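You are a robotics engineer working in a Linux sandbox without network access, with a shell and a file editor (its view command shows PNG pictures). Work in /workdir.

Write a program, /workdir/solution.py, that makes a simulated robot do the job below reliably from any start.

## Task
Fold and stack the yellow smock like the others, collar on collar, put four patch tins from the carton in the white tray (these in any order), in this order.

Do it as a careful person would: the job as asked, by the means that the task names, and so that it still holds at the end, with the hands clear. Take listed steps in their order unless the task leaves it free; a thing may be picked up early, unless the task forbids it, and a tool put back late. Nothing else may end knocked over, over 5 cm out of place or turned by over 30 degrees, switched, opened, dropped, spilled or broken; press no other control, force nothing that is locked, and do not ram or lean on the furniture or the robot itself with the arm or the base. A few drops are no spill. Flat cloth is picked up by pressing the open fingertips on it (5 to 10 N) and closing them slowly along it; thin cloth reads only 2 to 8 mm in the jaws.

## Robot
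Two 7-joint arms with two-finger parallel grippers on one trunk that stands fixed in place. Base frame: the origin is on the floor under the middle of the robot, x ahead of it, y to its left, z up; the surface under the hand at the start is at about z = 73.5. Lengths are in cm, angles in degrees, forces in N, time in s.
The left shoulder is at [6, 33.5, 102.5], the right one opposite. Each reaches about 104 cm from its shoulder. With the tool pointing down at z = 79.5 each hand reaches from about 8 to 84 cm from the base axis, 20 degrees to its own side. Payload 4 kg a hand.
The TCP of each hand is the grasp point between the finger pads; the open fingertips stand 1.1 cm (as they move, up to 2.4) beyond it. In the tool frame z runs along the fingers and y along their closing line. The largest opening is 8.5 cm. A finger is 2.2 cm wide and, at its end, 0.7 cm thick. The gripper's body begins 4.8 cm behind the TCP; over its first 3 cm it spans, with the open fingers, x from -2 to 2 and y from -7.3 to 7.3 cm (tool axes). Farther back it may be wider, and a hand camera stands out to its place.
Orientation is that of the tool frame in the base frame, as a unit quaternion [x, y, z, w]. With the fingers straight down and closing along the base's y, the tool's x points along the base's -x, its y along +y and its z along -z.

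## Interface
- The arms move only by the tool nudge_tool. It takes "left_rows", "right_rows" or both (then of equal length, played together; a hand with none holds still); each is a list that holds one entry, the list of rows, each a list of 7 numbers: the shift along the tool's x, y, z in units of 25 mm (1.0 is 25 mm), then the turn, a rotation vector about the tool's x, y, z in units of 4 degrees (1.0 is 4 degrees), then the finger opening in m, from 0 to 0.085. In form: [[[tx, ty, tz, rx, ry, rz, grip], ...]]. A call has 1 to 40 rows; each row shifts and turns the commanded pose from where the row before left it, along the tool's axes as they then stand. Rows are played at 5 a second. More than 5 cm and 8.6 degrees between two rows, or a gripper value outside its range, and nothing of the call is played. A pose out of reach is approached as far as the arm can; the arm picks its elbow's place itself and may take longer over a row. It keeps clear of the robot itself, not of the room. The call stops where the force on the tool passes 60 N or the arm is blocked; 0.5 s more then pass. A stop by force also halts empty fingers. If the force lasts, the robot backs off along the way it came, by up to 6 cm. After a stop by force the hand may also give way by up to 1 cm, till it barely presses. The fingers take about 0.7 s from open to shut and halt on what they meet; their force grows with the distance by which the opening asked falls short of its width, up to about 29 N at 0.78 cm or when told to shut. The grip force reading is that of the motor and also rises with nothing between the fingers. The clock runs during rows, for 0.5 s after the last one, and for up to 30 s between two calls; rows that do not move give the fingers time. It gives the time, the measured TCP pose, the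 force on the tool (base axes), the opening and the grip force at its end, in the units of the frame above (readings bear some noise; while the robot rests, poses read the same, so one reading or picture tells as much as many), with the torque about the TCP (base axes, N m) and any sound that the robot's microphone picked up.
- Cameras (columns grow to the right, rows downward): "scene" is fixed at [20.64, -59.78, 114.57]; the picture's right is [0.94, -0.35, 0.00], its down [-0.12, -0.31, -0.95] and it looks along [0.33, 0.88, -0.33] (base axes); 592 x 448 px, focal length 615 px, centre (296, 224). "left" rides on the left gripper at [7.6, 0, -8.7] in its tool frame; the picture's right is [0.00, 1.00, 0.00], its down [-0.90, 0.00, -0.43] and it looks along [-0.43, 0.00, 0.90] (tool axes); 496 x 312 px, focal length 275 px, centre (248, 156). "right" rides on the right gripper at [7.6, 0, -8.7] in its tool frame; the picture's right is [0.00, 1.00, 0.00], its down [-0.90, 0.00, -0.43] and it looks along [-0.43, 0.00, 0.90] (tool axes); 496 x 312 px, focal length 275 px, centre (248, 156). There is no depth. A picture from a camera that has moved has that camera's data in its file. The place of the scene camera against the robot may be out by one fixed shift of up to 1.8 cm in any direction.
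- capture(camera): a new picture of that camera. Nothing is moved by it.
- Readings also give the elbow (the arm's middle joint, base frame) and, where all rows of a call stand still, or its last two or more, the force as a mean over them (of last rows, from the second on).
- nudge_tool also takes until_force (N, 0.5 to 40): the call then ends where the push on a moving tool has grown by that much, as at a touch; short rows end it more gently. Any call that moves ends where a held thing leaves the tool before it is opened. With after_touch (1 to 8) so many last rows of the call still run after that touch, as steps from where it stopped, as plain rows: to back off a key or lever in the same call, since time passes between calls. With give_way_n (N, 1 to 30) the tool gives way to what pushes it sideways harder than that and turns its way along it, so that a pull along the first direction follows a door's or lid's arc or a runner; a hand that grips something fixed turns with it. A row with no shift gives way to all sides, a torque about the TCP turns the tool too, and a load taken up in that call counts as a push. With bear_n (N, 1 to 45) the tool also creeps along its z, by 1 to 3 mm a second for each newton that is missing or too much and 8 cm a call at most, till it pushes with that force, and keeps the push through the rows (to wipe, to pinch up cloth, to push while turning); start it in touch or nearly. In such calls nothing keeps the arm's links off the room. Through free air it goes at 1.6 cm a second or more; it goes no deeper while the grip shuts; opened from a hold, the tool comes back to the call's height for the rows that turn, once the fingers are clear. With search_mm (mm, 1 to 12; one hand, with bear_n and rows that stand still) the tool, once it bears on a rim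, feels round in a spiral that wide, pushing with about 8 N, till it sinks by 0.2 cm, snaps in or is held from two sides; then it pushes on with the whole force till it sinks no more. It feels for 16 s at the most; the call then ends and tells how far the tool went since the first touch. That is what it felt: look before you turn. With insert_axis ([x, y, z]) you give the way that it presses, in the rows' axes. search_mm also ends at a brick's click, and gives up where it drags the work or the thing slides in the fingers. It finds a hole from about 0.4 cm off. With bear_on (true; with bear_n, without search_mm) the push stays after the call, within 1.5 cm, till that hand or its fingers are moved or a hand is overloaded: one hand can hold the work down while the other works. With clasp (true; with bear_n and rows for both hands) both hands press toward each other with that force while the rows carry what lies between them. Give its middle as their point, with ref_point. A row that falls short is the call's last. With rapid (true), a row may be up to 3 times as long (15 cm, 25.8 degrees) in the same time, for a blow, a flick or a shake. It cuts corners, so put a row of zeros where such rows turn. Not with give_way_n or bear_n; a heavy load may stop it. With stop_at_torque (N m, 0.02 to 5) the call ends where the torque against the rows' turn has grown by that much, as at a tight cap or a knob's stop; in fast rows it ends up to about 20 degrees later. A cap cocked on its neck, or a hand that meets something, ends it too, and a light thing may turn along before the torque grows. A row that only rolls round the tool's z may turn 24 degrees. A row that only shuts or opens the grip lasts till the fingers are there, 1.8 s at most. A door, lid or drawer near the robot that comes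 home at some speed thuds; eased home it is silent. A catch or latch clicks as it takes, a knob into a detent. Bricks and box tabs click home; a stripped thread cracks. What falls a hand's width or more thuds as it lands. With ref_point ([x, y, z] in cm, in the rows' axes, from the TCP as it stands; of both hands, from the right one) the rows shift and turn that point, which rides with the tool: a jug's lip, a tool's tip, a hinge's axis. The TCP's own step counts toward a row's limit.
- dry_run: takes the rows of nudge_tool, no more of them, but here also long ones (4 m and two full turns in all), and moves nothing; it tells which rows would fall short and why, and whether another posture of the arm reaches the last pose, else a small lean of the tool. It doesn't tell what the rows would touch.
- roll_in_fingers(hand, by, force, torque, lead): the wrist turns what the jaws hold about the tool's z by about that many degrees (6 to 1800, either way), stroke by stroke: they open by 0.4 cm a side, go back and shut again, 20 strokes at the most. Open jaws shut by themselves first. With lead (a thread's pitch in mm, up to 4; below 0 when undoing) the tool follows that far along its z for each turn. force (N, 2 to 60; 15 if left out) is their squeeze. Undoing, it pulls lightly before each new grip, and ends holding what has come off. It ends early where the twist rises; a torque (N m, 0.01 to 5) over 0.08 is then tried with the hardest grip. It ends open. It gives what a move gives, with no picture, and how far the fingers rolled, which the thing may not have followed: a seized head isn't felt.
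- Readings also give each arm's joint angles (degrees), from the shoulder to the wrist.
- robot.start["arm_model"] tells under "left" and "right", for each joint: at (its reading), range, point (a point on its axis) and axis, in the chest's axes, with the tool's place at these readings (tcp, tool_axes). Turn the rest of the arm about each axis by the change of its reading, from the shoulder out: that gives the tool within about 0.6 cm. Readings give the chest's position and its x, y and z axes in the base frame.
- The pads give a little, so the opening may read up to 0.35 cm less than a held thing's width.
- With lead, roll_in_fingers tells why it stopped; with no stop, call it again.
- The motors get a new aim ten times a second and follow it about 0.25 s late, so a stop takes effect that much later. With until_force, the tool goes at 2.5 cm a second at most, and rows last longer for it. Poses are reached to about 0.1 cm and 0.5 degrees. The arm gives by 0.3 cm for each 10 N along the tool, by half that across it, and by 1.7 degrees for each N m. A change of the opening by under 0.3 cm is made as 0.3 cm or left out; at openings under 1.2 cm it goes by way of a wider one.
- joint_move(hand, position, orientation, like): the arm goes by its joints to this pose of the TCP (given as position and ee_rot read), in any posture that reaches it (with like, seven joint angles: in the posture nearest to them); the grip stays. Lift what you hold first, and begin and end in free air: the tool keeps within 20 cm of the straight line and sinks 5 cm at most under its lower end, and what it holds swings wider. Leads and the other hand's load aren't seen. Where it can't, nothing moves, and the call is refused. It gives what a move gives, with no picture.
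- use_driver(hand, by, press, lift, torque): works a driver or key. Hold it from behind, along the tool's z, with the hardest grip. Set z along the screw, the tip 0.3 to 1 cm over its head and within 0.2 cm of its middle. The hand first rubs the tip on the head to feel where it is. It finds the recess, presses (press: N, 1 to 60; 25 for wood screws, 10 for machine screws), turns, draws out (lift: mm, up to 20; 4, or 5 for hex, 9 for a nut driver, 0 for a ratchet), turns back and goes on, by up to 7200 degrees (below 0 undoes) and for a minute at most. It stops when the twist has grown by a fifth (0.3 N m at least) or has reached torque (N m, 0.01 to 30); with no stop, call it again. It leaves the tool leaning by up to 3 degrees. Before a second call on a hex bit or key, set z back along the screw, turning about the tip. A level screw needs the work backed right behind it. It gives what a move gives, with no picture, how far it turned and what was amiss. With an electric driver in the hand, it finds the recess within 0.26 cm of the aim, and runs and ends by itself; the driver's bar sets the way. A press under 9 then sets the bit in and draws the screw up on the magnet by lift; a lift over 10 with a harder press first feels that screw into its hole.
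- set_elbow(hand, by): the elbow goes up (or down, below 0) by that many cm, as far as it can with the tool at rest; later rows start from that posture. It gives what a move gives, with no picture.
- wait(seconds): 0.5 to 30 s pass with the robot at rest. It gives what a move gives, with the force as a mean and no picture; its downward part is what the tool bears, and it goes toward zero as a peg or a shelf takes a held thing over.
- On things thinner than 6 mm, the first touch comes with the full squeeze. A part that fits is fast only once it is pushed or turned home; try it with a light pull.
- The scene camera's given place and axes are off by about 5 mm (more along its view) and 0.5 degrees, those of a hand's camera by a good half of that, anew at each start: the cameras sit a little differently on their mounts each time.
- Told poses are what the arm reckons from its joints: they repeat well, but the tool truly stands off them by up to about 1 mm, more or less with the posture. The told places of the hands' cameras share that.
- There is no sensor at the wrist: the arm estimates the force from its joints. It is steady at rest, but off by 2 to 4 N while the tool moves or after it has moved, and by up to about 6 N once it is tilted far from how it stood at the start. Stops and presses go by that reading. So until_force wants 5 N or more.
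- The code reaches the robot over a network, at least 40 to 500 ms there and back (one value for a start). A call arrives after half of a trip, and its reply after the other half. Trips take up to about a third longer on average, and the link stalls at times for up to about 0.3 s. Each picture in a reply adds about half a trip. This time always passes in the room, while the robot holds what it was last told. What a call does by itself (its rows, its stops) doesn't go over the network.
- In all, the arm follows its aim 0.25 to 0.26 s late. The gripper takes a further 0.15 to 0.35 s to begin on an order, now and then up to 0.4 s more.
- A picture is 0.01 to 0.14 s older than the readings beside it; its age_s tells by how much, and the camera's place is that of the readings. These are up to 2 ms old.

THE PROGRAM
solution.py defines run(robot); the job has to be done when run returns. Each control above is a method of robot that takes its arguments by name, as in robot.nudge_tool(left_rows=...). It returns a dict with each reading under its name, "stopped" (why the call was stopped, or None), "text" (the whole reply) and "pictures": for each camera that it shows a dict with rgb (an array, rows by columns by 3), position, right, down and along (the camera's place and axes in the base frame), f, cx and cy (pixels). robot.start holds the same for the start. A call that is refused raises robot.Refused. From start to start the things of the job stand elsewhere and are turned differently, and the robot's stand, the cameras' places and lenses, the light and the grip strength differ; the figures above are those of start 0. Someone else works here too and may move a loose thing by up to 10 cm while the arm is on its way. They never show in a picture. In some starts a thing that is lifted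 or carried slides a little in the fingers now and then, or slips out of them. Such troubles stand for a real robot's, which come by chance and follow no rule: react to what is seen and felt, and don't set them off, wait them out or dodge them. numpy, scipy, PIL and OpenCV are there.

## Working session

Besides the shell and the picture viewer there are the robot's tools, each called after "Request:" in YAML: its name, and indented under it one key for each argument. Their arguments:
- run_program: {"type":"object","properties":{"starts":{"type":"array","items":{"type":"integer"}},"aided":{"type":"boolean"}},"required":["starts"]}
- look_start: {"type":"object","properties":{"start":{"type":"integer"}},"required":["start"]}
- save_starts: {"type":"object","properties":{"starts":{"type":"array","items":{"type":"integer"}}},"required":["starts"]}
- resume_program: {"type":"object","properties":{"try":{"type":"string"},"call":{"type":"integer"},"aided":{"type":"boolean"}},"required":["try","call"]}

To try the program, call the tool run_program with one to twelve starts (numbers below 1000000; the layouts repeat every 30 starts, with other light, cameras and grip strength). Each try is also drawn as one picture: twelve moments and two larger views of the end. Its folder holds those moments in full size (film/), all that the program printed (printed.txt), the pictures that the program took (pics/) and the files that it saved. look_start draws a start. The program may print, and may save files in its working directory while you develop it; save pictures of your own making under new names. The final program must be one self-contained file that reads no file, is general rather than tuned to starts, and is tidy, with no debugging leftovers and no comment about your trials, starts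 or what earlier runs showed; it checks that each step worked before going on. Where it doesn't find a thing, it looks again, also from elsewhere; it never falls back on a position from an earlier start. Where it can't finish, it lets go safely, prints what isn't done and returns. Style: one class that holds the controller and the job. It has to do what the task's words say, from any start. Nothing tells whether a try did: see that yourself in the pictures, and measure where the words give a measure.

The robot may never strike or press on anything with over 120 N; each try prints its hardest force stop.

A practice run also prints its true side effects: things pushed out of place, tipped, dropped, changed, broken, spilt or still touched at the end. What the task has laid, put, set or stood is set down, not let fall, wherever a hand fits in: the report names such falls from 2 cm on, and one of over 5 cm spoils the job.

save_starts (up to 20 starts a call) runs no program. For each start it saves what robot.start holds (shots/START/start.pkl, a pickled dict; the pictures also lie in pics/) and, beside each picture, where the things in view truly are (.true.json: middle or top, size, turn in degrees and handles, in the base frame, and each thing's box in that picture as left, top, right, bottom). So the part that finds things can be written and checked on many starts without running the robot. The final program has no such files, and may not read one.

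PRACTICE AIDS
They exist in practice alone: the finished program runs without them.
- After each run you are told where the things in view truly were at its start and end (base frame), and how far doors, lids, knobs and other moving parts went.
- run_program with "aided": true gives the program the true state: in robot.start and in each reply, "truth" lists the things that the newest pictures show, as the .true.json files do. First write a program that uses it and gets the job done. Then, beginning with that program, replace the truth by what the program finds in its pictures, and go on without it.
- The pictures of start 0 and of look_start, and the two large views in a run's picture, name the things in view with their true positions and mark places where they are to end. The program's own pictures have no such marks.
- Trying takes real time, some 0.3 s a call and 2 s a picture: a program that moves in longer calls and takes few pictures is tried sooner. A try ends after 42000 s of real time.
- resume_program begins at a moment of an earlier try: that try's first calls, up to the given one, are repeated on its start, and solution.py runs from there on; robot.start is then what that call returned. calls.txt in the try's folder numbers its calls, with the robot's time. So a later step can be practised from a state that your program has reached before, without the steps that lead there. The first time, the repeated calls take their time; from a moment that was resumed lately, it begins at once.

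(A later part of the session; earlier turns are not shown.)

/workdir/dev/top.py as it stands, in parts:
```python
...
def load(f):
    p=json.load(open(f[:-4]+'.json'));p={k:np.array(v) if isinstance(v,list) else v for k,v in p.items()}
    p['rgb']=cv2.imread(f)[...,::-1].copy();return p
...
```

```bash
cd /workdir; sed -n 420,775p dev/main.py; cat dev/dbg.py
```

```text
        middle, _, angle = cv2.minAreaRect(GRID[mask].astype(np.float32))

        def fullness(frame):
            along, across = frame.local(GRID[mask]).T
            return (along > along.max() - 2).sum() / np.ptp(across)

        frame = min((Frame(middle, angle + quarter) for quarter in (0, 90, 180, 270)), key=fullness)
        cells = frame.local(GRID[mask])
        fold, (right, left) = self.span(cells, 0, -8, 8)[0], self.span(cells, 1, -8, 6)
        self.pile = Frame(frame.world([fold, (left + right) / 2]), wrap(frame.angle))
        self.pile_size = np.array([cells[:, 0].max() - fold, left - right]) + CELL

    def find_pile(self):
        """Find the pile, take its height from two sights of the badge on top, and measure it."""
        def find(pictures):
            cloth = ndimage.binary_fill_holes(self.yellow(self.top_view(pictures, TABLE + 0.6)[0]))
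            depth = ndimage.distance_transform_edt(cloth & ~ndimage.binary_dilation(self.mask, iterations=12)) * CELL
            return GRID[depth > depth.max() - 1.5].mean(0) if depth.max() > 7 else None

        x, y = middle = self.search("the pile", find, "left", [[(42, 36, 112)], [(42, 18), (42, 54)], [(60, 36)]])
        self.pile_top = TABLE + 7
        for ahead in (10, 4):
            views = [self.look("left", x + ahead, y + side) for side in (9, -11)]
            rays = [self.logo(view, middle, TABLE + 6) for view in views]
            if all(ray is not None for ray in rays):
                reach = np.linalg.lstsq(np.c_[rays[0], -rays[1]], views[1]["position"] - views[0]["position"], rcond=None)[0]
                *middle, self.pile_top = views[0]["position"] + reach[0] * rays[0]
                break
        self.measure_pile(np.array(middle))

    def survey(self):
        """Bring both arms into their working posture, then find and measure the smock and its pile."""
        self.move({hand: [(np.r_[self.position(hand)[:2], 108],)] for hand in HANDS})
        self.jump("left", (42, 36, 112), tool(180, 5))
        self.jump("right", (40, -12, 110), tool(180, 5))
        self.measure_smock(-12)
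        y = self.smock.world([self.length / 2, 0])[1]
        if abs(y + 12) > 3:
            self.measure_smock(y)
        self.find_pile()

    # ---------------------------------------------------------------- cloth

    def holds_cloth(self):
        return all(self.state[hand + "_opening"] > 0.08 for hand in HANDS)

    def pinch(self, spots, rots, surface, opening, force, swing=0.0):
        """Press the open fingertips of both hands on the cloth and close them along it; tells whether both hold it."""
        def above(height):
            return {hand: [(tips_at(spots[hand], surface + height, rots[hand], opening), rots[hand], opening)]
                    for hand in HANDS}

        for hand, elbow in (("right", swing), ("left", 0.0)):
            self.jump(hand, *self.pose(hand, np.r_[spots[hand], TABLE + 14], rots[hand]), elbow)
        if not self.smock_unmoved() or not self.move(above(1.3)):
            return False
        self.move(above(-0.6), step=0.5, until_force=5)
        self.move({hand: [(None, None, opening / 2), (None, None, 0)] for hand in HANDS}, bear_n=force)
        if not self.holds_cloth():
            self.release(np.zeros(2), opening)
        return self.grip["left"] == 0

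    def carry(self, rots, stations, step=2.5):
        """Take the held cloth through stations: (turn since the pinch, each hand's fingertips)."""
        while stations:
            ways = {hand: [self.pose(hand, tips[hand], Rot.from_euler("z", turn, degrees=True) * rots[hand])
                           for turn, tips in stations] for hand in HANDS}
            if self.move(ways, step=step):
                return
            if self.state["stopped"]:
                raise Failure("a hand was stopped while it held the smock")
            gaps = [sum(np.linalg.norm(self.tips(hand) - tips[hand]) for hand in HANDS) for _, tips in stations]
            stations = stations[np.argmin(gaps) + 1:]

    def release(self, away, opening=3.0, rise=4.0):
        self.move({hand: [(None, None, opening), self.pose(hand, self.tips(hand) + np.r_[away, rise], self.rotation(hand))]
                   for hand in HANDS})

    def fold_side(self, side, v, drags):
        """Lift the crease at v till the side hangs from it, then draw it down outward so that the side goes under.

        The left hand takes the crease at the hem and the right one at the shoulder; drags tells how far outward
        each of them ends. A smock whose collar points at the robot is lifted whole and turned round on the way.
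        Gives where the smock should lie afterwards, or None if it was not picked up.
        """
        start = base = self.smock
        turning = abs(start.angle) > 90
        if turning:
            base = Frame([25.5, max(-33, start.world([self.length / 2, 0])[1] - 20) + v + drags.mean()], 0)
        shoulder = self.span(self.body, 0, side * v - 0.5, side * v + 0.5)[1]
        ends = np.array([[2.5, side * (v + self.TAPER / 2)], [shoulder - 2.8, side * (v - self.TAPER / 2)]])
        spots = dict(zip(HANDS, start.world(ends)))
        far = max(HANDS, key=lambda hand: spots[hand][0])
        ahead = heading(spots[far] - start.world(ends.mean(0)))
        rots = {"left": tool(180 + start.angle), "right": tool(180 + ahead)}
        rots[far] = lean(15, ahead) * rots[far]
        rots = {hand: self.pose(hand, np.r_[spots[hand], TABLE], rots[hand], ahead)[1] for hand in HANDS}

        def station(frame, outward, heights):
            places = frame.world(ends + np.outer(np.broadcast_to(outward, 2), [0, side]))
            return frame.angle - start.angle, dict(zip(HANDS, np.c_[places, TABLE + np.broadcast_to(heights, 2)]))

        sleeve, hem, pulls = self.sleeve - v, self.hem - v, np.maximum(drags, 2.5)
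        lifted = station(base, -sleeve - 7 + np.array([3 * turning, 0]), [hem + 4.5, sleeve + 1.5])
        lay = [station(base, drags - pulls + 4 - sleeve, [hem + 1.5, sleeve - 3]),
               station(base, drags - pulls / 2 - 4, [5.5, 8]),
               station(base, drags - 2, [2.6, 3.3]), station(base, drags, 0.9)]
        rightmost = min(tips["right"][1] for _, tips in [lifted] + lay)
        if not self.pinch(spots, rots, TABLE + 0.2, 4.0, 7, float(np.clip(-2 * (rightmost + 6), 0, 32))):
            return None
        way = [station(start, -1, 3)]
        if turning:
            middle, hang = ends.mean(0), self.sleeve + v
            first = np.array([45, start.world(middle - [0, side * 12])[1]])
            last = np.array([43, base.world(middle - [0, side * hang])[1]])
            for part in np.linspace(0, 1, 9):
                turned = Frame([0, 0], start.angle + -start.angle % 360 * part)
                way.append(station(Frame(first + (last - first) * part - turned.world(middle), turned.angle), 0, hang + 2.5))
            self.carry(rots, way, 4)
            way = [station(base, -inward * hang, [height * hang - 6.5, height * hang])
                   for inward, height in ((0.82, 0.9), (0.55, 0.72), (0.42, 0.6))]
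        self.carry(rots, way + [lifted], 3)
        self.peek()
        self.carry(rots, lay)
        self.release(side * base.axes[1] * 2)
        return Frame(base.world([0, side * (drags.mean() + 1)]), base.angle)

    def tuck(self, side, v, drags):
        """Fold one side under at v, again if some of it still shows; gives its edge at the hem and the shoulder."""
        self.shape = self.shape[side * self.shape[:, 1] < v - 2]
        for _ in range(3):
            laid = self.fold_side(side, v, drags)
            self.track_smock(laid or self.smock)
            cells = self.smock.local(GRID[self.mask]) * [1, side]
            edges = np.array([self.span(cells, 1, u, u + 8)[1] for u in range(2, 35, 8)])
            self.tucked(side, v, drags, laid)
            if laid and edges.max() < v + 2.5:
                return edges[[0, -1]]
            drags = np.minimum(drags, 2) if laid else drags
        raise Failure("a side of the smock does not stay folded")

    def fold(self):
        """Fold both sides under, to a strip a little narrower than the pile, as its ends widen when it hangs.

        The second fold rolls the first one outward, by half its drag and at the shoulder by 2 cm more. So the
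        first is made deeper, and the drags of the second bring its edge to where it belongs.
        """
        self.survey()
        half = (self.pile_size[1] - self.SPREAD) / 2
        side, drag = (-1, 4.0) if abs(self.smock.angle) > 90 else (1, 6.5)
        edges = self.tuck(side, half - self.DEEPER, np.full(2, drag))
        drags = 2 * (half + np.array([0.2, -0.4]) - edges - [0.3, 2.0])
        self.tuck(-side, half + 0.1, np.clip(drags, [0, -2], [5, 3]))

    def lay_on_pile(self):
        """Lift the strip by its middle, so that it hangs in half, and draw it down onto the pile.

        Tells whether it was picked up.
        """
        pile, cells = self.pile, self.smock.local(GRID[self.mask])
        hem, chest = (np.array([u + 4, np.mean(self.span(cells, 1, u, u + 8))]) for u in (3, 30))
        frame = Frame(self.smock.world(hem - (chest - hem) * hem[0] / (chest - hem)[0]), self.smock.angle + heading(chest - hem))
        u = self.length - self.pile_size[0] - self.LONGER
        right, left = self.span(frame.local(GRID[self.mask]), 1, u - 4, u + 4)
        across = {"left": left - self.INSET, "right": right + self.INSET}
        spots = {hand: frame.world([u, across[hand]]) for hand in HANDS}
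        rots = {"left": tool(frame.angle - 90, 12, frame.angle - 90), "right": tool(frame.angle - 90, 18, frame.angle + 90)}
        rots = {hand: self.pose(hand, np.r_[spots[hand], TABLE], rots[hand], frame.angle - 90)[1] for hand in HANDS}
        ridge = WIDE / 2 - 0.3
        hang = u - ridge

        def lifted(height):
            return 0, {hand: np.r_[spots[hand], height] for hand in HANDS}

        def over(along, height, slack=0.0):
            return pile.angle - frame.angle, {hand: np.r_[pile.world([along, across[hand] - SIDE[hand] * slack / 2]),
                                                          self.pile_top + height] for hand in HANDS}

        if not self.pinch(spots, rots, TABLE + 0.6, WIDE, self.FORCE):
            return False
        self.carry(rots, [lifted(TABLE + 8)], 3.3)
        self.note("held", [self.state[h + "_opening"] for h in HANDS])
        if not self.holds_cloth():
            self.carry(rots, [lifted(TABLE + 1.5)])
            self.release(np.zeros(2), 6.0)
            return False
        rolled = {hand: lean(self.ROLL, frame.angle - 90 * SIDE[hand]) * rots[hand] for hand in HANDS}
        self.carry(rolled, [lifted(self.pile_top + hang), over(37, hang + 0.5, self.SLACK), over(32, hang - 2, self.SLACK)], 3.3)
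        self.peek()
        if not self.holds_cloth():
            raise Failure("the smock slipped out of a hand")
        self.carry(rolled, [over(24, hang - 3, self.SLACK), over(16, hang - 6, self.SLACK), over(ridge + 6.5, 9.5, self.SLACK)])
        self.carry(rots, [over(ridge + 2, 4.5), over(ridge - 0.2, 2.2)])
        self.release(-pile.axes[0] * 1.5, 4.0, 6.0)
        return True

    def stack(self):
        """Fold the strip in half onto the pile, and see how its edges lie on the pile's."""
        for _ in range(3):
            self.measure_pile(self.pile.world([12, 0]))
            if self.lay_on_pile():
                break
            self.track_smock(self.smock)
        else:
            raise Failure("the folded smock cannot be picked up")
        self.rise(8)
        self.go("right", np.array([38, -25, 105]), tool(180, 5))
        cells = self.pile.local(GRID[self.see_pile(self.pile.world([12, 0]), self.pile_top + 2.3, [(-2, 11), (-2, -11)])])
        length, width = self.pile_size
        off = np.abs(np.r_[cells.min(0), cells.max(0)] - [0, -width / 2, length, width / 2]).max()
        self.stacked(cells, off)
        if off > 8:
            raise Failure("the smock does not lie on the pile")
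        if off > 3:
            print("The smock is on the pile, but not neatly: an edge is %.1f cm out." % off)

    # ---------------------------------------------------------------- tins

    @staticmethod
    def in_tray(tin, tray):
        return bool((np.abs(tray.local(tin)) < TRAY_INSIDE - TIN_RADIUS + 0.7).all())

    @staticmethod
    def room(middle, yaw, opening, others, tray):
        """The least gap that the fingers around a tin keep from other tins and from the tray's walls."""
        corners = Frame(middle, yaw).world([[u, side * (opening / 2 + out)] for u in (-1.7, 0, 1.1)
                                            for side in (1, -1) for out in (0, 1.1)])
        walls = np.abs((np.abs(tray.local(corners)) - TRAY_INSIDE - 0.2).max(1)).min() - 0.2
        return min([walls] + [np.linalg.norm(corners - other, axis=1).min() - TIN_RADIUS for other in others])

    def yaws(self, place):
        """Headings in which the left hand can lean out over a place."""
        return heading(place - self.model["left"]["point"][1][:2]) + np.arange(-50, 51, 5)

    def free_place(self, tray, others, margin):
        """Where in the tray the next tin goes, as far into a corner as leaves the margin, and the hand's heading there."""
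        def gap(spot):
            return min([(TRAY_INSIDE - np.abs(tray.local(spot))).min() - TIN_RADIUS]
                       + [np.linalg.norm(spot - other) - 2 * TIN_RADIUS for other in others])

        def merit(choice):
            return (min(gap(choice[0]), self.room(*choice, 5.6, others, tray), margin) * 10
                    + np.abs(tray.local(choice[0])).prod() ** 0.5)

        spots = [tray.world([u, v]) for u in np.arange(-4.8, 4.9, 0.3) for v in np.arange(-3.9, 4, 0.3)]
        choices = [(spot, yaw) for spot in spots if gap(spot) > 0.3 for yaw in self.yaws(tray.origin)[::2]]
        if not choices:
            raise Failure("there is no room in the tray")
        return max(choices, key=merit)

    @staticmethod
    def over_tin(place, yaw, height):
        """The left hand's pose around a tin at a place, with the fingertips that high over the floor it stands on."""
        rot = tool(180 + yaw, 20, yaw)
        return tips_at(place, FLOOR + height, rot, 2 * TIN_RADIUS) - np.r_[unit(yaw) * 0.2, 0], rot

    def holds_tin(self):
        return 2 * TIN_RADIUS - 0.5 < self.state["left_opening"] < 2 * TIN_RADIUS + 0.7 and self.grip["left"] == SQUEEZE

    def see_tins(self, ys):
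        """The tray and all tins, looked for from these places along the table first."""
        def find(pictures):
            tins, tray = self.find_tins(pictures), self.find_tray(pictures)
            return (tins, tray) if tray and len(tins) + self.holds_tin() >= TINS else None

        rounds = [[(65, y, 104) for y in ys], [(60, 58, 108), (66, 20, 108)], [(72, 40, 104), (50, 5, 108), (48, 66, 108)]]
        return self.search("the tray or a tin", find, "left", rounds)

    def take_tin(self, tin, others, tray):
        """Pick up a tin and lift it just clear of the rims; tells whether it is held."""
        yaws = self.yaws(tin)
        yaw = max(yaws, key=lambda yaw: min(self.room(tin, yaw, 7.0, others, tray), 2.0) - abs(yaw - yaws.mean()) / 200)
        self.go("left", *self.over_tin(tin, yaw, 11))
        tin = next((spot for spot in self.find_tins([self.picture("left")]) if np.linalg.norm(spot - tin) < 1.5), None)
        if tin is None:
            return False
        self.move({"left": [(*self.over_tin(tin, yaw, CLEAR), 7.0)]})
        if self.move({"left": [self.over_tin(tin, yaw, LOW)]}, step=0.8, until_force=8):
            self.move({"left": [(None, None, SQUEEZE)] * 2})
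            if not self.holds_tin():
                self.move({"left": [(None, None, 7.0)]})
        self.move({"left": [self.over_tin(tin, yaw, CLEAR)]}, step=2.5)
        return self.holds_tin()

    def tray_unmoved(self, tray):
        """Whether the left hand, just over the tray, sees the rim where it was; one side may show its outer wall."""
        sides = self.rim_contrast(self.lightness([self.picture("left")]), tray.origin[None], tray.angle, 1)
        self.note("rim", sides.round(2).tolist())
        return (sides > 0.2).sum() >= max(1, min(2, np.isfinite(sides).sum()))

    def put_tin(self, tray, others):
        """Carry the held tin low over the table and set it down in the tray, unless it slips out on the way."""
        confirmed = False
        for margin in (0.7, 0.8, 1.1, 1.5):
            place, yaw = self.free_place(tray, others, margin)
            self.move({"left": [self.over_tin(place, yaw, CLEAR)]}, step=2.5)
            if not self.holds_tin():
                return
            if confirmed or self.tray_unmoved(tray):
                goal = self.over_tin(place, yaw, LOW - 0.1)
                self.move({"left": [goal]}, step=0.6, until_force=6)
                self.note("down", (self.position("left")[2] - goal[0][2]).round(2), self.state["left_opening"])
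                if self.position("left")[2] < goal[0][2] + 1.7:
                    self.move({"left": [(None, None, max(5.7, self.state["left_opening"] + 0.6))] * 2})
                    return
            self.move({"left": [self.over_tin(place, yaw, 9)]}, step=2.5)
            before, (others, tray) = tray, self.see_tins([tray.origin[1], tray.origin[1] - 22])
            confirmed = np.linalg.norm(tray.origin - before.origin) < 0.7
        raise Failure("a tin finds no place in the tray")

    def fill_tray(self):
        """Move tins, the nearest first, till four are seen in the tray."""
        ys = (25, 50)
        for _ in range(3 * TINS):
            tins, tray = self.see_tins(ys)
            waiting = [tin for tin in tins if not self.in_tray(tin, tray)]
            self.note("tray", tray.origin.round(1), round(tray.angle), len(tins), len(waiting))
            if len(tins) - len(waiting) >= TINS:
                return
            tin = min(waiting, key=lambda tin: np.linalg.norm(tin - tray.origin))
            others = [other for other in tins if other is not tin]
            if self.take_tin(tin, others, tray):
                self.put_tin(tray, others)
            self.move({"left": [(self.position("left") + [0, 0, 7],), (None, None, WIDE)]}, step=2.5)
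            ys = (np.mean(waiting, axis=0)[1], tray.origin[1])
        raise Failure("the tins do not stay in the tray")

    # ---------------------------------------------------------------- the job

    def withdraw(self):
        """Set down whatever the hands still hold, and lift them clear."""
        holding = [hand for hand in HANDS if self.state[hand + "_opening"] > self.grip[hand] + 0.08 and self.grip[hand] < 5]
        if holding:
            self.move({hand: [(tips_at(self.tips(hand), TABLE + 1, self.rotation(hand)),)] for hand in holding}, until_force=8)
            self.move({hand: [(None, None, 5.7)] * 2 for hand in holding})
        for hand in HANDS:
            self.move({hand: [(np.r_[self.position(hand)[:2], max(self.position(hand)[2], 100)],)]})

    def run(self):
        steps = [("folding the smock", self.fold), ("stacking it on the pile", self.stack),
                 ("putting four tins in the tray", self.fill_tray)]
        try:
            while steps:
                steps[0][1]()
                steps.pop(0)
        except (Failure, self.robot.Refused) as reason:
            print("Stopped because %s. Not done: %s." % (reason, ", ".join(name for name, _ in steps)))
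        self.withdraw()


def run(robot):
    Job(robot).run()


import time
class Dbg(Job):
    TAPER, SPREAD, DEEPER, LONGER, INSET, FORCE, ROLL, SLACK = 0.5, 1.4, 2.0, 0.9, 4, 10, 0, 0

    def move(self, ways, **kw):
        t, c = time.time(), self.state["clock"]
        ok = super().move(ways, **kw)
        L = self.state
        self.log(f"[{L['clock']:.1f} +{L['clock']-c:.1f}s real {time.time()-t:.0f}]", *[f"{h[0]}{np.round(L[h+'_position'],1).tolist()} F{L[h+'_contact_force']} o{L[h+'_opening']} J{np.round(L[h+'_joint angles']).astype(int).tolist()}" for h in ways], L.get("sound") or "")
        if not ok and "until_force" not in kw:
            self.note("SHORT", L["clock"], L["stopped"], *[l[:230] for l in L["text"].split("\n") if "reach" in l])
        return ok

    def jump(self, hand, *a, **k):
        c = self.state["clock"]
        super().jump(hand, *a, **k)
        self.log("jump", hand, round(self.state["clock"] - c, 1), self.state[hand + "_joint angles"], self.state["stopped"])

    def note(self, *a):
        self.log('NOTE', *a)

    def log(self, *a):
        with open("log.txt", "a") as f:
            print(*a, file=f)

    def picture(self, cam):
        r = self.robot.capture(camera=cam)
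        for x in things(r):
            if x["name"] == "yellow rain smock":
                self.true = x
        return r["pictures"][cam]

    def tell(self, frame):
        x = getattr(self, "true", None)
        return x and (np.round(frame.local(np.array(x["own_corners"] + [x["neck"]])[:, :2]), 1).tolist(), x["top_z"])

    def peek(self):
        self.picture("scene")

    def smock_unmoved(self):
        r = super().smock_unmoved()
        if not r:
            self.note("MOVED")
        return r

    def survey(self):
        super().survey()
        self.note("pile", self.pile.origin.round(1), round(self.pile.angle), self.pile_size.round(1), round(self.pile_top, 1))

    def tucked(self, side, v, drag, laid):
        cells = self.smock.local(GRID[self.mask])
        self.note("fold", side, round(v, 1), "d", drag.round(1).tolist(), np.round([self.span(cells, 1, a, a + 8) for a in (2, 18, 34)], 1).tolist(), "fit", round(self.misfit, 2), laid and laid.local(self.smock.origin).round(1), "TRUE", self.tell(self.smock))

    def stacked(self, cells, off):
        c = self.pile.world([12, 0])
        self.note("packet u", cells[:, 0].min().round(1), cells[:, 0].max().round(1), "v", np.round([self.span(cells, 1, a, a + 3) for a in (1, 9, 17)], 1).tolist(), "max", cells[:, 1].min().round(1), cells[:, 1].max().round(1), "off", round(off, 1), "TRUE", self.tell(self.pile))
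        np.save("packet.npy", np.r_[self.pile.origin, self.pile.angle, self.pile_top, self.pile_size])
        self.look("left", c[0] + 4, c[1], 113)
        self.go("right", np.array([45, c[1] - 35, 100]), tool(270, 10, 90))
        self.move({"right": [((c[0], c[1] - 27, 88), tool(270, 65, 90))]})
        self.picture("right"); self.picture("scene")
        self.move({"right": [((45, c[1] - 35, 100), tool(270, 10, 90)), ((38, -25, 105), tool(180, 5))]})

def things(r):
    t = r.get("truth") or []
    return t["things"] if isinstance(t, dict) else t

def layout(robot):
    T = things(robot.start)
    x = [x for x in T if x["name"] == "yellow rain smock"][0]
    p = max((x for x in T if x["name"] == "folded rain smock"), key=lambda x: x["centre"][2])
    key = np.r_[x["neck"][:2], x["centre"][:2], p["centre"][:2]]
    return min(KEYS, key=lambda k: np.linalg.norm(KEYS[k] - key))
```

```bash
cd /workdir; cat dev/notes.sh; ls runs/012_start79 runs/012_start79/pics | head -80; tail -40 runs/012_start79/printed.txt | cut -c1-250; tail -40 runs/012_start79/calls.txt | cut -c1-200
```

```text
#!/bin/bash
r=$1; shift
for s in "$@"; do echo "== $s"; grep -h NOTE /workdir/runs/${r}_start$s/log.txt | grep -v "tray\|rim\|down\|NOTE pile\|held \[" | sed 's/NOTE //; s/, /,/g; s/TRUE /T/; s/ fit / f/; s/\[\[/[/g; s/\]\]/]/g; s/\],\[/ /g; s/the commanded.*//' | cut -c1-200; done
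runs/012_start79:
calls.txt
film
film.png
log.txt
packet.npy
pics
printed.txt
solution.py

runs/012_start79/pics:
000_left.json
000_left.png
000_right.json
000_right.png
000_scene.json
000_scene.png
007_right.json
007_right.png
009_right.json
009_right.png
011_left.json
011_left.png
014_left.json
014_left.png
016_left.json
016_left.png
018_left.json
018_left.png
023_left.json
023_left.png
024_right.json
024_right.png
032_scene.json
032_scene.png
041_right.json
041_right.png
043_right.json
043_right.png
047_left.json
047_left.png
048_right.json
048_right.png
055_scene.json
055_scene.png
063_right.json
063_right.png
065_right.json
065_right.png
067_left.json
067_left.png
072_left.json
072_left.png
073_right.json
073_right.png
080_scene.json
080_scene.png
088_left.json
088_left.png
090_left.json
090_left.png
092_left.json
092_left.png
094_left.json
094_left.png
097_left.json
097_left.png
099_left.json
099_left.png
102_right.json
102_right.png
103_scene.json
103_scene.png
106_left.json
106_left.png
108_left.json
108_left.png
111_left.json
111_left.png
120_left.json
Stopped because the tray or a tin is not in sight. Not done: putting four tins in the tray.
73 179.7 s capture
74 182.2 s nudge_tool
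75 182.3 s capture
76 185.0 s nudge_tool
77 185.1 s capture
78 187.4 s nudge_tool
79 187.5 s capture
80 191.2 s nudge_tool
81 193.8 s nudge_tool
82 193.8 s capture
83 193.9 s capture
84 198.8 s nudge_tool
85 201.3 s nudge_tool
86 201.4 s capture
87 203.2 s nudge_tool
88 203.3 s capture
89 208.7 s nudge_tool
90 208.8 s capture
91 211.2 s nudge_tool
92 213.4 s nudge_tool
93 215.2 s nudge_tool
94 216.2 s nudge_tool
95 218.9 s nudge_tool
96 220.8 s nudge_tool
97 223.0 s nudge_tool
98 223.0 s capture
99 225.6 s nudge_tool
100 225.7 s capture
101 230.0 s nudge_tool
102 230.1 s capture
103 233.2 s nudge_tool
104 233.3 s capture
105 239.7 s nudge_tool
106 239.7 s capture
107 242.8 s nudge_tool
108 242.8 s capture
109 245.5 s nudge_tool
110 245.6 s capture
111 253.2 s nudge_tool
112 254.1 s nudge_tool
```

```bash
cd /workdir; tail -32 runs/012_start79/log.txt | cut -c1-200; ls runs/012_start79/pics/*.png | tail -14; cat dev/mont.py
```

```text
[169.3 +2.2s real 10] l[29.4, 42.0, 98.8] F[1.2, 1.0, 1.0] o8.51 J[-14, 1, 19, 118, -10, 68, -46] r[27.8, 28.7, 98.7] F[0.0, 0.0, 0.5] o8.51 J[79, 39, 21, 66, -21, 62, 26] 
[173.2 +3.9s real 8] r[38.0, -24.8, 105.0] F[0.3, -1.2, 0.7] o8.51 J[64, -1, 49, 107, 2, 69, -16] 
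[176.0 +2.8s real 6] l[36.0, 45.2, 113.1] F[0.2, 1.2, 0.5] o8.51 J[-8, -3, 15, 94, -1, 84, 23] 
[178.4 +2.4s real 5] l[36.0, 23.2, 113.1] F[0.5, 0.8, 0.0] o8.51 J[9, -3, -10, 94, 1, 84, -18] 
[179.6 +1.2s real 2] l[38.0, 22.1, 113.1] F[-0.3, 1.0, 1.0] o8.51 J[10, 0, -10, 91, 2, 84, -20] 
[182.2 +2.6s real 5] l[37.9, 46.0, 113.1] F[-0.3, 1.1, 0.3] o8.51 J[-11, 0, 14, 91, -2, 84, 25] 
[185.0 +2.8s real 5] l[51.6, 34.4, 113.3] F[0.6, 0.5, 2.0] o8.51 J[1, 8, 4, 84, -2, 73, 3] 
NOTE packet u -0.3 26.0 v [[-11.1, 10.7], [-11.1, 11.2], [-10.9, 11.4]] max -11.2 11.5 off 1.3 TRUE ([[22.9, 4.1], [22.5, -2.8], [17.5, 4.1], [14.4, -3.7], [23.9, 0.4]], 84.1)
[187.4 +2.4s real 4] l[42.0, 34.1, 113.0] F[0.5, 0.5, 1.0] o8.51 J[2, 1, 3, 90, 0, 82, 2] 
[191.2 +3.8s real 6] r[45.0, -1.0, 99.9] F[0.2, -0.3, 0.4] o8.51 J[52, 26, 28, 85, -22, 68, 70] 
[193.8 +2.6s real 5] r[38.2, 7.2, 88.1] F[2.1, -1.4, 1.2] o8.51 J[23, 45, 4, 127, -107, 65, 171] 
[198.8 +5.0s real 9] r[38.0, -25.1, 105.0] F[0.6, 0.4, -0.1] o8.51 J[69, -2, 54, 107, 3, 69, -16] 
[201.3 +2.5s real 5] l[64.0, 25.0, 104.4] F[0.2, 0.4, 0.8] o8.51 J[10, 23, 1, 82, 4, 53, -11] 
[203.2 +1.9s real 3] l[64.0, 50.0, 104.2] F[0.0, 1.3, 1.2] o8.51 J[-21, 27, -1, 77, -9, 56, 24] 
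NOTE tray [71.3 48.5] 111 4 4
[208.7 +5.5s real 10] l[72.0, 27.5, 87.2] F[0.5, 1.1, 0.9] o8.51 J[-5, 46, -10, 75, -4, 42, 32] 
[211.2 +2.5s real 4] l[72.1, 27.3, 80.9] F[0.3, 1.0, 1.8] o7.05 J[-5, 51, -10, 78, -4, 34, 34] 
[213.4 +2.2s real 4] l[71.9, 27.3, 76.7] F[0.0, -0.1, 1.5] o7.05 J[-6, 55, -11, 79, -4, 30, 34] 
[215.2 +1.8s real 4] l[71.9, 27.3, 76.7] F[0.1, -0.1, 1.6] o4.96 J[-6, 55, -11, 79, -4, 30, 34] 
[216.2 +1.0s real 2] l[71.9, 27.3, 80.9] F[1.0, 1.0, 0.7] o4.96 J[-6, 51, -10, 78, -4, 35, 34] 
[218.9 +2.7s real 6] l[68.0, 43.5, 80.9] F[0.6, 0.2, 0.8] o4.28 J[-4, 45, 9, 90, -11, 25, 6] 
NOTE SHORT 218.9 stopped in row 7 (left hand): the held thing left the tool; the commanded pose is now the measured one
[220.8 +1.9s real 4] l[68.0, 43.5, 87.9] F[0.3, 0.2, 2.2] o8.47 J[-2, 39, 11, 87, -10, 34, 4] 
[223.0 +2.2s real 4] l[64.2, 48.5, 104.2] F[-0.6, 1.0, 0.9] o8.47 J[-16, 26, 4, 78, -11, 56, 24] 
[225.6 +2.6s real 5] l[64.0, 22.6, 104.3] F[0.0, 1.1, 0.7] o8.47 J[16, 24, 5, 80, 2, 54, -12] 
[230.0 +4.4s real 8] l[65.0, 19.9, 108.3] F[-0.6, 1.0, 0.9] o8.47 J[18, 25, 5, 71, 3, 62, -15] 
[233.2 +3.2s real 6] l[59.1, 57.9, 108.4] F[-0.3, 1.0, 0.6] o8.47 J[-27, 24, 6, 73, -15, 65, 37] 
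[239.7 +6.5s real 11] l[47.5, 66.0, 108.2] F[0.3, 0.0, 1.3] o8.47 J[-38, 24, 9, 71, -13, 77, 48] 
[242.8 +3.1s real 6] l[71.1, 40.3, 104.2] F[0.1, 0.3, 1.2] o8.47 J[-4, 33, 8, 66, -9, 60, 12] 
[245.5 +2.7s real 5] l[49.4, 4.8, 108.1] F[0.7, -0.2, 0.5] o8.47 J[41, 20, 5, 76, 7, 73, -38] 
[253.2 +7.7s real 14] l[49.5, 4.8, 108.0] F[0.4, 0.8, 1.5] o8.47 J[41, 20, 5, 76, 7, 72, -38] 
[254.1 +0.9s real 3] r[38.0, -25.0, 104.9] F[0.0, 1.9, 0.3] o8.51 J[69, -2, 54, 107, 3, 69, -16] 
runs/012_start79/pics/097_left.png
runs/012_start79/pics/099_left.png
runs/012_start79/pics/102_right.png
runs/012_start79/pics/103_scene.png
runs/012_start79/pics/106_left.png
runs/012_start79/pics/108_left.png
runs/012_start79/pics/111_left.png
runs/012_start79/pics/120_left.png
runs/012_start79/pics/122_left.png
runs/012_start79/pics/124_left.png
runs/012_start79/pics/127_left.png
runs/012_start79/pics/129_left.png
runs/012_start79/pics/131_left.png
runs/012_start79/pics/134_left.png
import sys,cv2,numpy as np,os
def mont(files,out,cols=3,w=496):
    ims=[]
    for f in files:
        im=cv2.imread(f) if isinstance(f,str) else f
        im=cv2.resize(im,(w,int(im.shape[0]*w/im.shape[1])),interpolation=cv2.INTER_AREA if w<im.shape[1] else cv2.INTER_CUBIC)
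        if isinstance(f,str): cv2.putText(im,os.path.basename(f)[:-4],(4,14),0,0.45,(255,255,255),1)
        ims.append(im)
    rows=[]
    for i in range(0,len(ims),cols):
        r=ims[i:i+cols];H=max(a.shape[0] for a in r)
        r=[np.pad(a,((0,H-a.shape[0]),(0,0),(0,0))) for a in r]+[np.zeros((H,w,3),np.uint8)]*(cols-len(r))
        rows.append(np.hstack(r))
    cv2.imwrite(out,np.vstack(rows))
if __name__=='__main__':
    mont(sys.argv[3:],'view/m.png',int(sys.argv[1]),int(sys.argv[2]))
```

```bash
cd /workdir; tail -48 runs/012_start86/log.txt | cut -c1-200; ls runs/012_start86/pics/*.png | tail -22
```

```text
[192.0 +2.1s real 6] l[64.2, 25.3, 104.3] F[0.8, -1.1, -0.1] o8.53 J[5, 24, -7, 81, 8, 54, -14] 
NOTE tray [63.5 55.5] 102 4 3
[197.4 +5.4s real 13] l[76.8, 27.7, 87.4] F[0.9, -1.7, -1.1] o8.53 J[14, 53, 9, 58, 8, 55, -49] 
[198.8 +1.4s real 4] l[76.5, 27.7, 80.8] F[-0.8, -0.7, -1.7] o7.04 J[15, 58, 9, 62, 9, 47, -51] 
[201.0 +2.2s real 5] l[76.5, 27.7, 76.8] F[-2.5, -2.5, 1.0] o7.04 J[15, 61, 10, 63, 8, 44, -53] 
[202.9 +1.9s real 6] l[76.5, 27.7, 76.8] F[-2.7, -2.3, 0.9] o4.96 J[15, 61, 10, 63, 8, 44, -53] 
[204.1 +1.2s real 4] l[76.5, 27.6, 80.8] F[-0.8, -1.8, -3.4] o4.96 J[15, 57, 10, 62, 8, 48, -51] 
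[207.4 +3.3s real 10] l[67.0, 53.2, 80.9] F[0.6, -1.2, -1.2] o4.96 J[-37, 51, -24, 83, 16, 32, 21] 
NOTE rim [[nan, nan, nan, 0.43]]
[210.1 +2.7s real 9] l[67.2, 53.2, 76.8] F[0.5, 0.6, 0.5] o4.96 J[-36, 55, -23, 83, 16, 28, 21] 
NOTE down 0.1 4.96
[211.5 +1.4s real 5] l[67.1, 53.2, 76.7] F[0.0, 2.2, -0.4] o5.75 J[-36, 55, -23, 82, 16, 29, 21] 
[213.5 +2.0s real 5] l[67.1, 53.2, 83.7] F[1.3, -0.3, -0.8] o8.53 J[-38, 49, -27, 80, 16, 37, 20] 
[215.9 +2.4s real 6] l[64.1, 55.5, 104.1] F[0.2, 0.1, -2.8] o8.53 J[-41, 33, -28, 71, 8, 59, 17] 
[219.1 +3.2s real 7] l[64.1, 23.6, 104.2] F[1.0, 1.0, -2.0] o8.53 J[-5, 26, -25, 80, 21, 56, -25] 
NOTE tray [63.5 55.4] 102 4 2
[223.4 +4.3s real 9] l[66.4, 22.2, 87.3] F[-0.5, -0.6, -0.7] o8.53 J[-4, 40, -22, 89, 26, 34, -20] 
[225.2 +1.8s real 4] l[66.3, 22.4, 80.8] F[0.1, 0.9, -2.1] o7.04 J[-2, 46, -19, 92, 31, 27, -25] 
[227.4 +2.2s real 5] l[66.4, 22.3, 76.9] F[1.0, -1.4, -0.4] o7.04 J[0, 50, -16, 93, 32, 21, -26] 
[229.4 +2.0s real 6] l[66.4, 22.3, 76.9] F[0.8, -0.9, 2.3] o5.0 J[0, 50, -16, 93, 32, 21, -26] 
[230.4 +1.0s real 3] l[66.3, 22.3, 80.9] F[1.9, -0.9, -0.7] o5.0 J[-2, 46, -18, 93, 31, 26, -25] 
[235.0 +4.6s real 12] l[64.9, 59.1, 80.9] F[-2.0, -1.1, -1.1] o5.0 J[-11, 51, 10, 76, 12, 42, -62] 
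NOTE rim [[0.41, nan, nan, 0.17]]
[236.3 +1.3s real 3] l[64.7, 59.1, 85.2] F[-0.6, -1.7, -2.1] o5.0 J[-12, 47, 9, 75, 13, 47, -62] 
[238.7 +2.4s real 9] l[64.0, 55.4, 104.2] F[-1.0, -0.9, -2.7] o5.0 J[-40, 32, -26, 72, 7, 58, 18] 
[240.4 +1.7s real 5] l[64.1, 33.4, 104.2] F[1.1, 0.3, -3.5] o5.0 J[-16, 25, -24, 82, 14, 54, -10] 
[246.2 +5.8s real 18] l[60.7, 51.4, 80.8] F[-0.6, -1.5, -0.4] o5.0 J[-18, 41, -2, 100, 19, 21, -31] 
[247.9 +1.7s real 5] l[60.7, 51.5, 79.5] F[-0.9, -1.5, -1.2] o5.0 J[-17, 42, -2, 100, 19, 19, -32] 
NOTE down 2.75 5.0
[249.1 +1.2s real 4] l[60.6, 51.5, 85.2] F[-1.3, -0.6, -3.3] o5.0 J[-19, 37, -4, 98, 17, 27, -30] 
[250.8 +1.7s real 6] l[64.1, 55.5, 104.3] F[1.2, 0.7, -2.5] o5.0 J[-41, 32, -28, 70, 8, 59, 17] 
[252.5 +1.7s real 5] l[64.1, 33.4, 104.2] F[1.6, -0.6, -2.7] o5.0 J[-17, 25, -26, 82, 15, 54, -10] 
[258.7 +6.2s real 19] l[60.4, 51.6, 80.8] F[-1.1, 0.3, -1.3] o5.0 J[-25, 41, -10, 101, 21, 19, -21] 
[260.3 +1.6s real 6] l[60.4, 51.6, 79.5] F[-1.1, -0.6, -0.2] o5.0 J[-24, 42, -8, 101, 21, 17, -22] 
NOTE down 2.75 5.0
[261.5 +1.2s real 4] l[60.2, 51.7, 85.2] F[0.0, -1.8, 0.9] o5.0 J[-27, 37, -12, 99, 19, 27, -18] 
[263.1 +1.6s real 5] l[64.1, 55.5, 104.3] F[-0.5, -1.1, -2.4] o5.0 J[-42, 33, -30, 71, 10, 59, 16] 
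[264.8 +1.7s real 6] l[64.1, 33.5, 104.2] F[-1.0, 0.5, -1.4] o5.0 J[-19, 25, -28, 82, 17, 54, -12] 
[271.1 +6.3s real 20] l[60.8, 51.2, 80.7] F[-1.9, -2.8, -1.7] o5.0 J[-15, 42, -2, 98, 24, 24, -48] 
[272.7 +1.6s real 5] l[60.9, 51.3, 79.5] F[-0.2, -1.7, -0.5] o5.0 J[-14, 43, 0, 99, 25, 22, -49] 
NOTE down 2.74 5.0
[273.9 +1.2s real 4] l[60.7, 51.3, 85.2] F[0.0, -0.1, -1.9] o5.0 J[-16, 37, -3, 97, 22, 30, -45] 
[275.7 +1.8s real 6] l[64.0, 55.5, 104.3] F[-0.2, -1.4, -1.6] o5.0 J[-44, 34, -34, 70, 12, 60, 15] 
[277.4 +1.7s real 5] l[64.2, 33.4, 104.1] F[-2.5, -0.2, -1.2] o5.0 J[-20, 26, -30, 82, 19, 54, -13] 
[291.8 +14.4s real 48] l[64.4, 33.4, 77.8] F[-0.3, -0.7, 0.0] o5.0 J[-7, 45, -10, 102, 33, 13, -30] 
[293.2 +1.4s real 5] l[64.4, 33.4, 77.8] F[-0.5, -0.5, -0.9] o5.75 J[-7, 45, -10, 102, 33, 13, -30] 
[295.6 +2.4s real 6] l[64.4, 33.5, 100.0] F[0.1, -1.0, -3.0] o5.75 J[-19, 28, -28, 87, 19, 47, -14] 
[296.4 +0.8s real 2] r[38.0, -24.9, 105.0] F[-0.4, -1.6, 2.6] o8.47 J[63, -1, 47, 107, 3, 69, -17] 
runs/012_start86/pics/101_right.png
runs/012_start86/pics/102_scene.png
runs/012_start86/pics/105_left.png
runs/012_start86/pics/108_left.png
runs/012_start86/pics/110_left.png
runs/012_start86/pics/117_left.png
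runs/012_start86/pics/123_left.png
runs/012_start86/pics/125_left.png
runs/012_start86/pics/128_left.png
runs/012_start86/pics/134_left.png
runs/012_start86/pics/140_left.png
runs/012_start86/pics/142_left.png
runs/012_start86/pics/145_left.png
runs/012_start86/pics/151_left.png
runs/012_start86/pics/155_left.png
runs/012_start86/pics/157_left.png
runs/012_start86/pics/163_left.png
runs/012_start86/pics/165_left.png
runs/012_start86/pics/171_left.png
runs/012_start86/pics/173_left.png
runs/012_start86/pics/178_left.png
runs/012_start86/pics/181_left.png
```

```bash
cd /workdir; p=runs/012_start79/pics; python3 dev/mont.py 3 600 $p/108_left.png $p/111_left.png $p/120_left.png $p/122_left.png $p/129_left.png $p/131_left.png; cp view/m.png view/a.png; p=runs/012_start86/pics; python3 dev/mont.py 3 600 $p/140_left.png $p/151_left.png $p/155_left.png $p/157_left.png $p/163_left.png $p/178_left.png; cp view/m.png view/b.png
```

```text
(no output)
```

View /workdir/view/a.png

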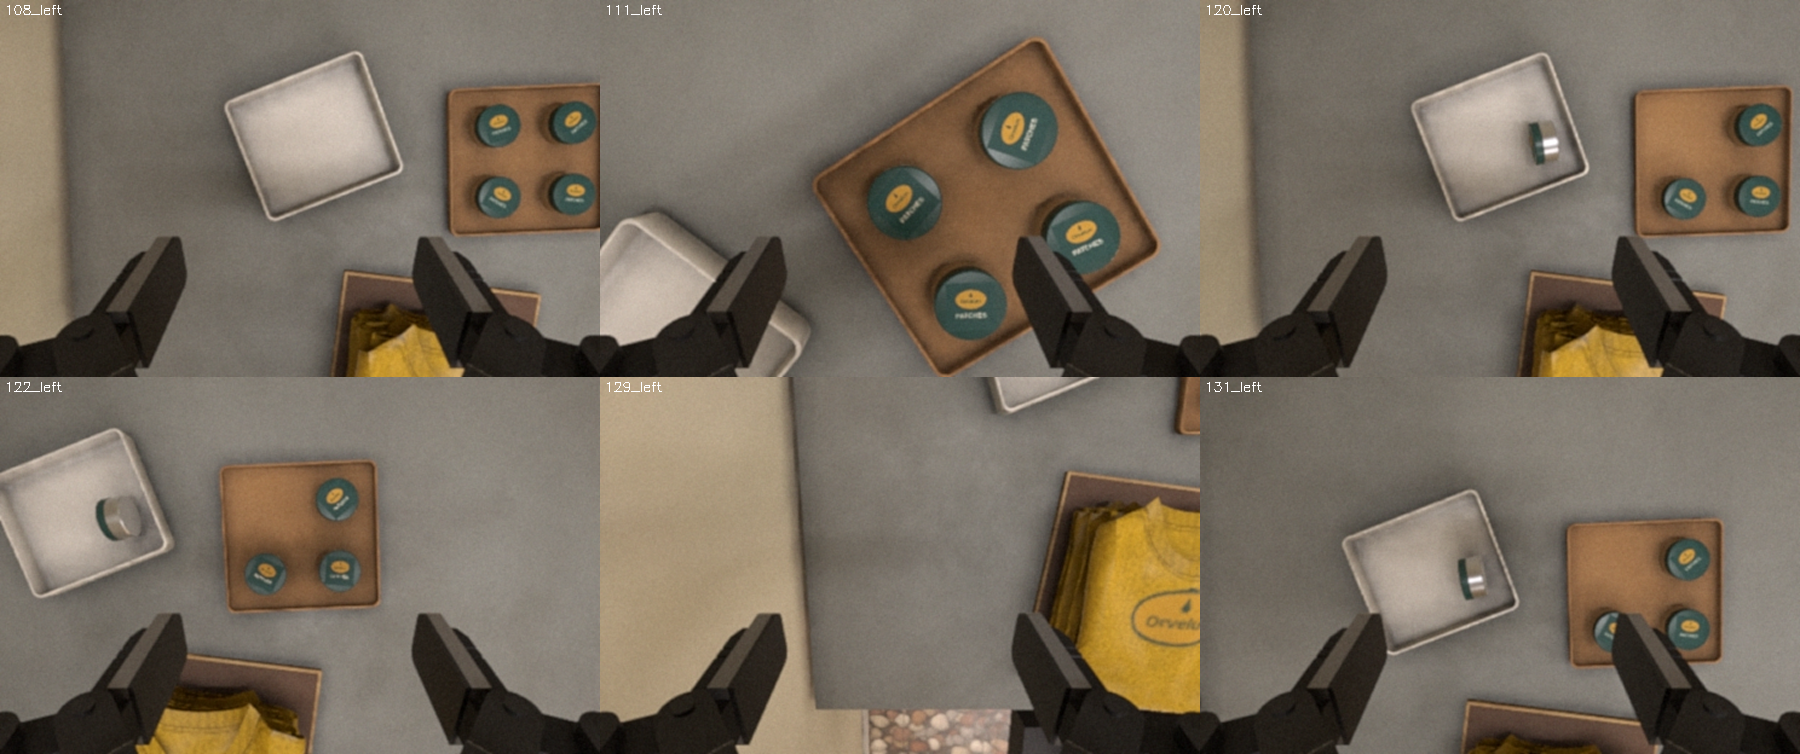

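View /workdir/view/b.png

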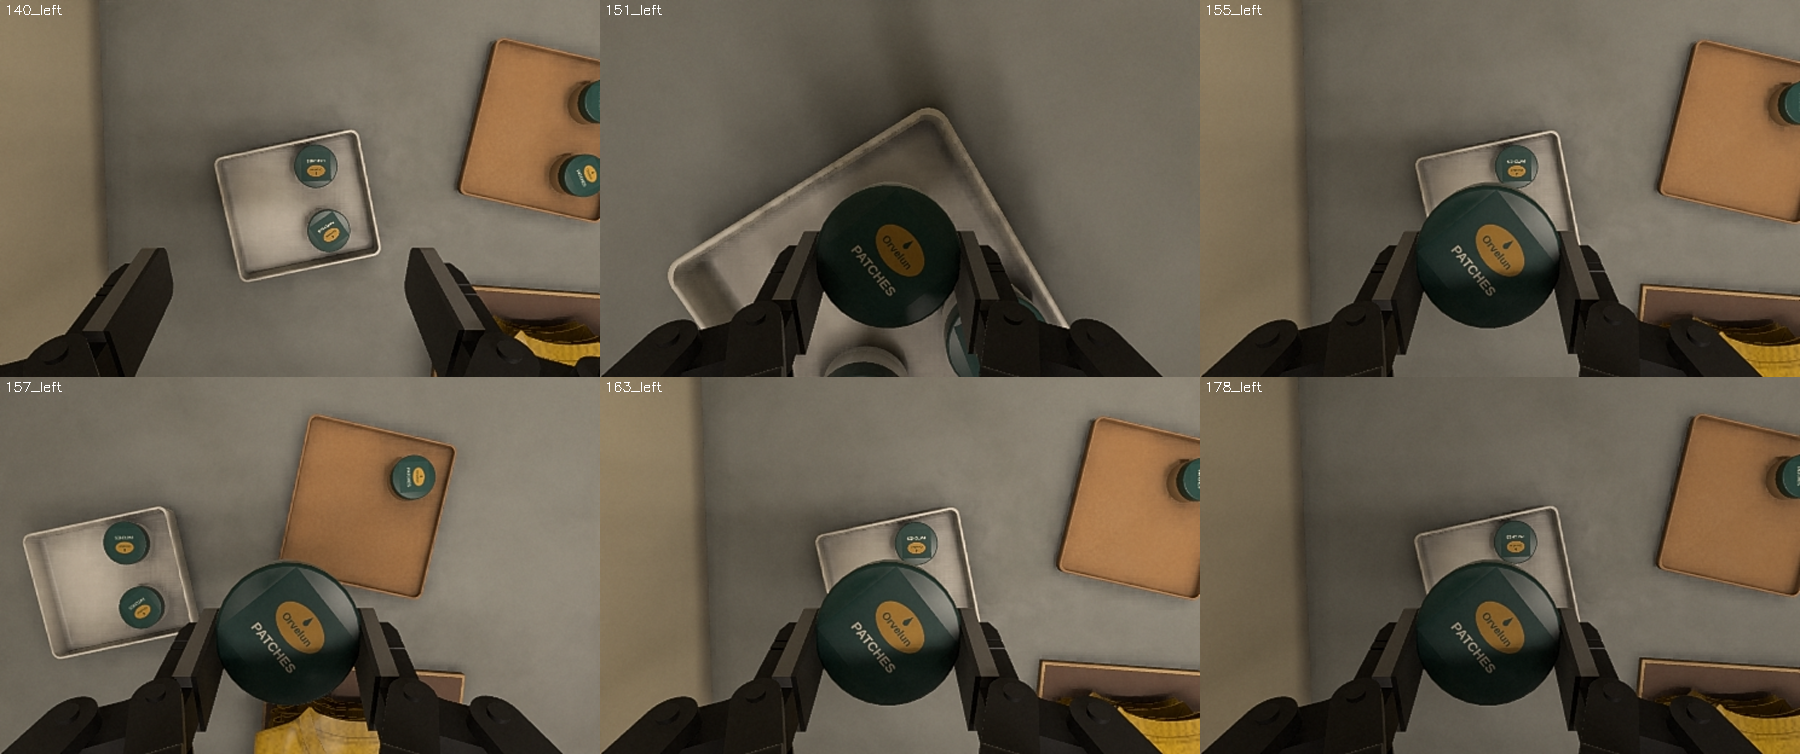

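```bash
cd /workdir
for r in runs/011_* runs/012_*; do if grep -q "held thing left" $r/log.txt; then echo == $r; grep -B4 -A0 "held thing left" $r/log.txt | cut -c1-90; fi; done; grep -h "NOTE rim" runs/012_*/log.txt | sed 's/NOTE rim//; s/nan,//g; s/, nan//g; s/nan//g; s/\[\[/[/; s/\]\]/]/; s/ //g' | tr '\n' ' '; echo; python3 - <<'Q'
import json,glob,collections
c=collections.Counter()
for n in range(30):
    s=set()
    for f in glob.glob(f'shots/{n}/**/*.true.json',recursive=True):
        for x in json.load(open(f))['things']:
            s.add(x['name'])
            if 'tin' in x['name']: t=x
    c.update(s)
print(c); print(t)
Q
```

```text
== runs/011_start47
[209.2 +2.2s real 8] l[74.9, 28.3, 76.8] F[-1.3, -0.8, -0.2] o7.05 J[-6, 57, -13, 73, 5, 3
[211.3 +2.1s real 8] l[74.9, 28.3, 76.8] F[-1.5, -0.6, -0.3] o4.97 J[-6, 57, -13, 73, 5, 3
[212.3 +1.0s real 4] l[74.9, 28.3, 80.9] F[-1.4, -0.9, -0.4] o4.97 J[-7, 54, -14, 72, 5, 3
[214.3 +2.0s real 9] l[67.5, 37.8, 80.8] F[-1.9, -0.6, -0.2] o4.29 J[-12, 45, -9, 92, 2, 2
NOTE SHORT 214.3 stopped in row 6 (left hand): the held thing left the tool; the commanded
== runs/012_start66
[296.9 +2.5s real 6] l[65.3, 17.9, 76.8] F[0.3, 0.2, 2.0] o7.03 J[11, 48, -5, 94, 11, 19, 
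[299.3 +2.4s real 9] l[65.3, 17.9, 76.9] F[0.1, 0.1, 2.0] o4.97 J[11, 48, -5, 94, 11, 19, 
[300.5 +1.2s real 4] l[65.2, 17.8, 80.8] F[-0.2, 1.5, -1.0] o4.97 J[10, 44, -6, 93, 10, 23
[302.5 +2.0s real 6] l[67.6, 28.1, 80.9] F[0.4, 0.3, 1.2] o4.03 J[-6, 45, -13, 91, 10, 25,
NOTE SHORT 302.5 stopped in row 5 (left hand): the held thing left the tool; the commanded
== runs/012_start74
[269.2 +2.0s real 3] l[59.0, 23.4, 80.8] F[0.0, 0.4, 0.9] o7.04 J[6, 38, -4, 108, 1, 14, 6
[271.8 +2.6s real 6] l[58.8, 23.4, 76.9] F[-1.4, 0.7, 1.8] o7.04 J[6, 42, -4, 110, 1, 8, 6
[273.5 +1.7s real 5] l[58.8, 23.4, 76.9] F[-1.1, 0.5, 2.0] o4.96 J[6, 42, -4, 110, 1, 8, 6
[275.0 +1.5s real 5] l[58.8, 23.4, 80.8] F[0.6, 0.3, 1.0] o4.35 J[6, 38, -4, 108, 1, 15, 6
NOTE SHORT 275.0 stopped in row 2 (left hand): the held thing left the tool; the commanded
== runs/012_start76
[191.1 +2.3s real 6] l[76.0, 36.7, 76.8] F[0.0, -1.5, -1.1] o7.03 J[-1, 56, 5, 73, -8, 31,
[193.1 +2.0s real 7] l[76.0, 36.7, 76.9] F[-0.1, -2.0, -0.6] o4.98 J[-1, 56, 5, 73, -8, 31
[194.2 +1.1s real 4] l[75.9, 36.7, 80.8] F[-0.5, -0.8, -3.1] o4.98 J[0, 53, 6, 72, -8, 35,
[196.6 +2.4s real 7] l[68.6, 45.9, 80.8] F[1.5, 0.1, -2.0] o4.26 J[-19, 47, -6, 86, -6, 29
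NOTE SHORT 196.6 stopped in row 5 (left hand): the held thing left the tool; the commanded
== runs/012_start79
[213.4 +2.2s real 4] l[71.9, 27.3, 76.7] F[0.0, -0.1, 1.5] o7.05 J[-6, 55, -11, 79, -4, 30
[215.2 +1.8s real 4] l[71.9, 27.3, 76.7] F[0.1, -0.1, 1.6] o4.96 J[-6, 55, -11, 79, -4, 30
[216.2 +1.0s real 2] l[71.9, 27.3, 80.9] F[1.0, 1.0, 0.7] o4.96 J[-6, 51, -10, 78, -4, 35,
[218.9 +2.7s real 6] l[68.0, 43.5, 80.9] F[0.6, 0.2, 0.8] o4.28 J[-4, 45, 9, 90, -11, 25, 
NOTE SHORT 218.9 stopped in row 7 (left hand): the held thing left the tool; the commanded
[0.48] [0.48,0.44,-0.2] [0.5,] [0.49,0.39,-0.13] [0.32,0.5,-0.14] [0.48] [0.46,0.25] [0.48,0.45,-0.06] [0.36] [0.48,0.43,-0.09] [0.43] [0.5,0.41,-0.03] [0.47,0.45,-0.18] [0.46] [0.4,0.5] [0.41,0.26,0.48] [0.48,0.47,0.02] [0.46] [0.49,] [0.5,0.36,-0.16] [0.48,0.48,-0.1] [0.45,0.5] [0.5,0.5] [0.49,0.5] [0.49] [0.25,0.44,0.11] [0.4,0.25] [0.33,0.42,-0.19] [0.48] [0.47,0.44,-0.14] [0.48,0.33] [0.49,0.48,-0.03] [0.48,0.46,-0.11] [0.46] [0.49,] [0.46,0.5] [0.49,0.47,-0.02] [0.48] [0.36,0.4] [0.35,0.48,-0.16] [0.48,0.49,-0.16] [0.43] [0.41,0.17] 
Counter({'yellow rain smock': 30, 'white tray': 30, 'patch tin': 30, 'folded rain smock': 30, 'brown work board': 30, 'carton': 29, 'order tray': 28})
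{'name': 'patch tin', 'centre': [74.7, 22.6, 75.2], 'size': [5.0, 5.0, 2.6], 'yaw': -67.0, 'tilt': 0, 'foot_top_z': [73.9, 76.5], 'box': [166, 220, 198, 253]}
```

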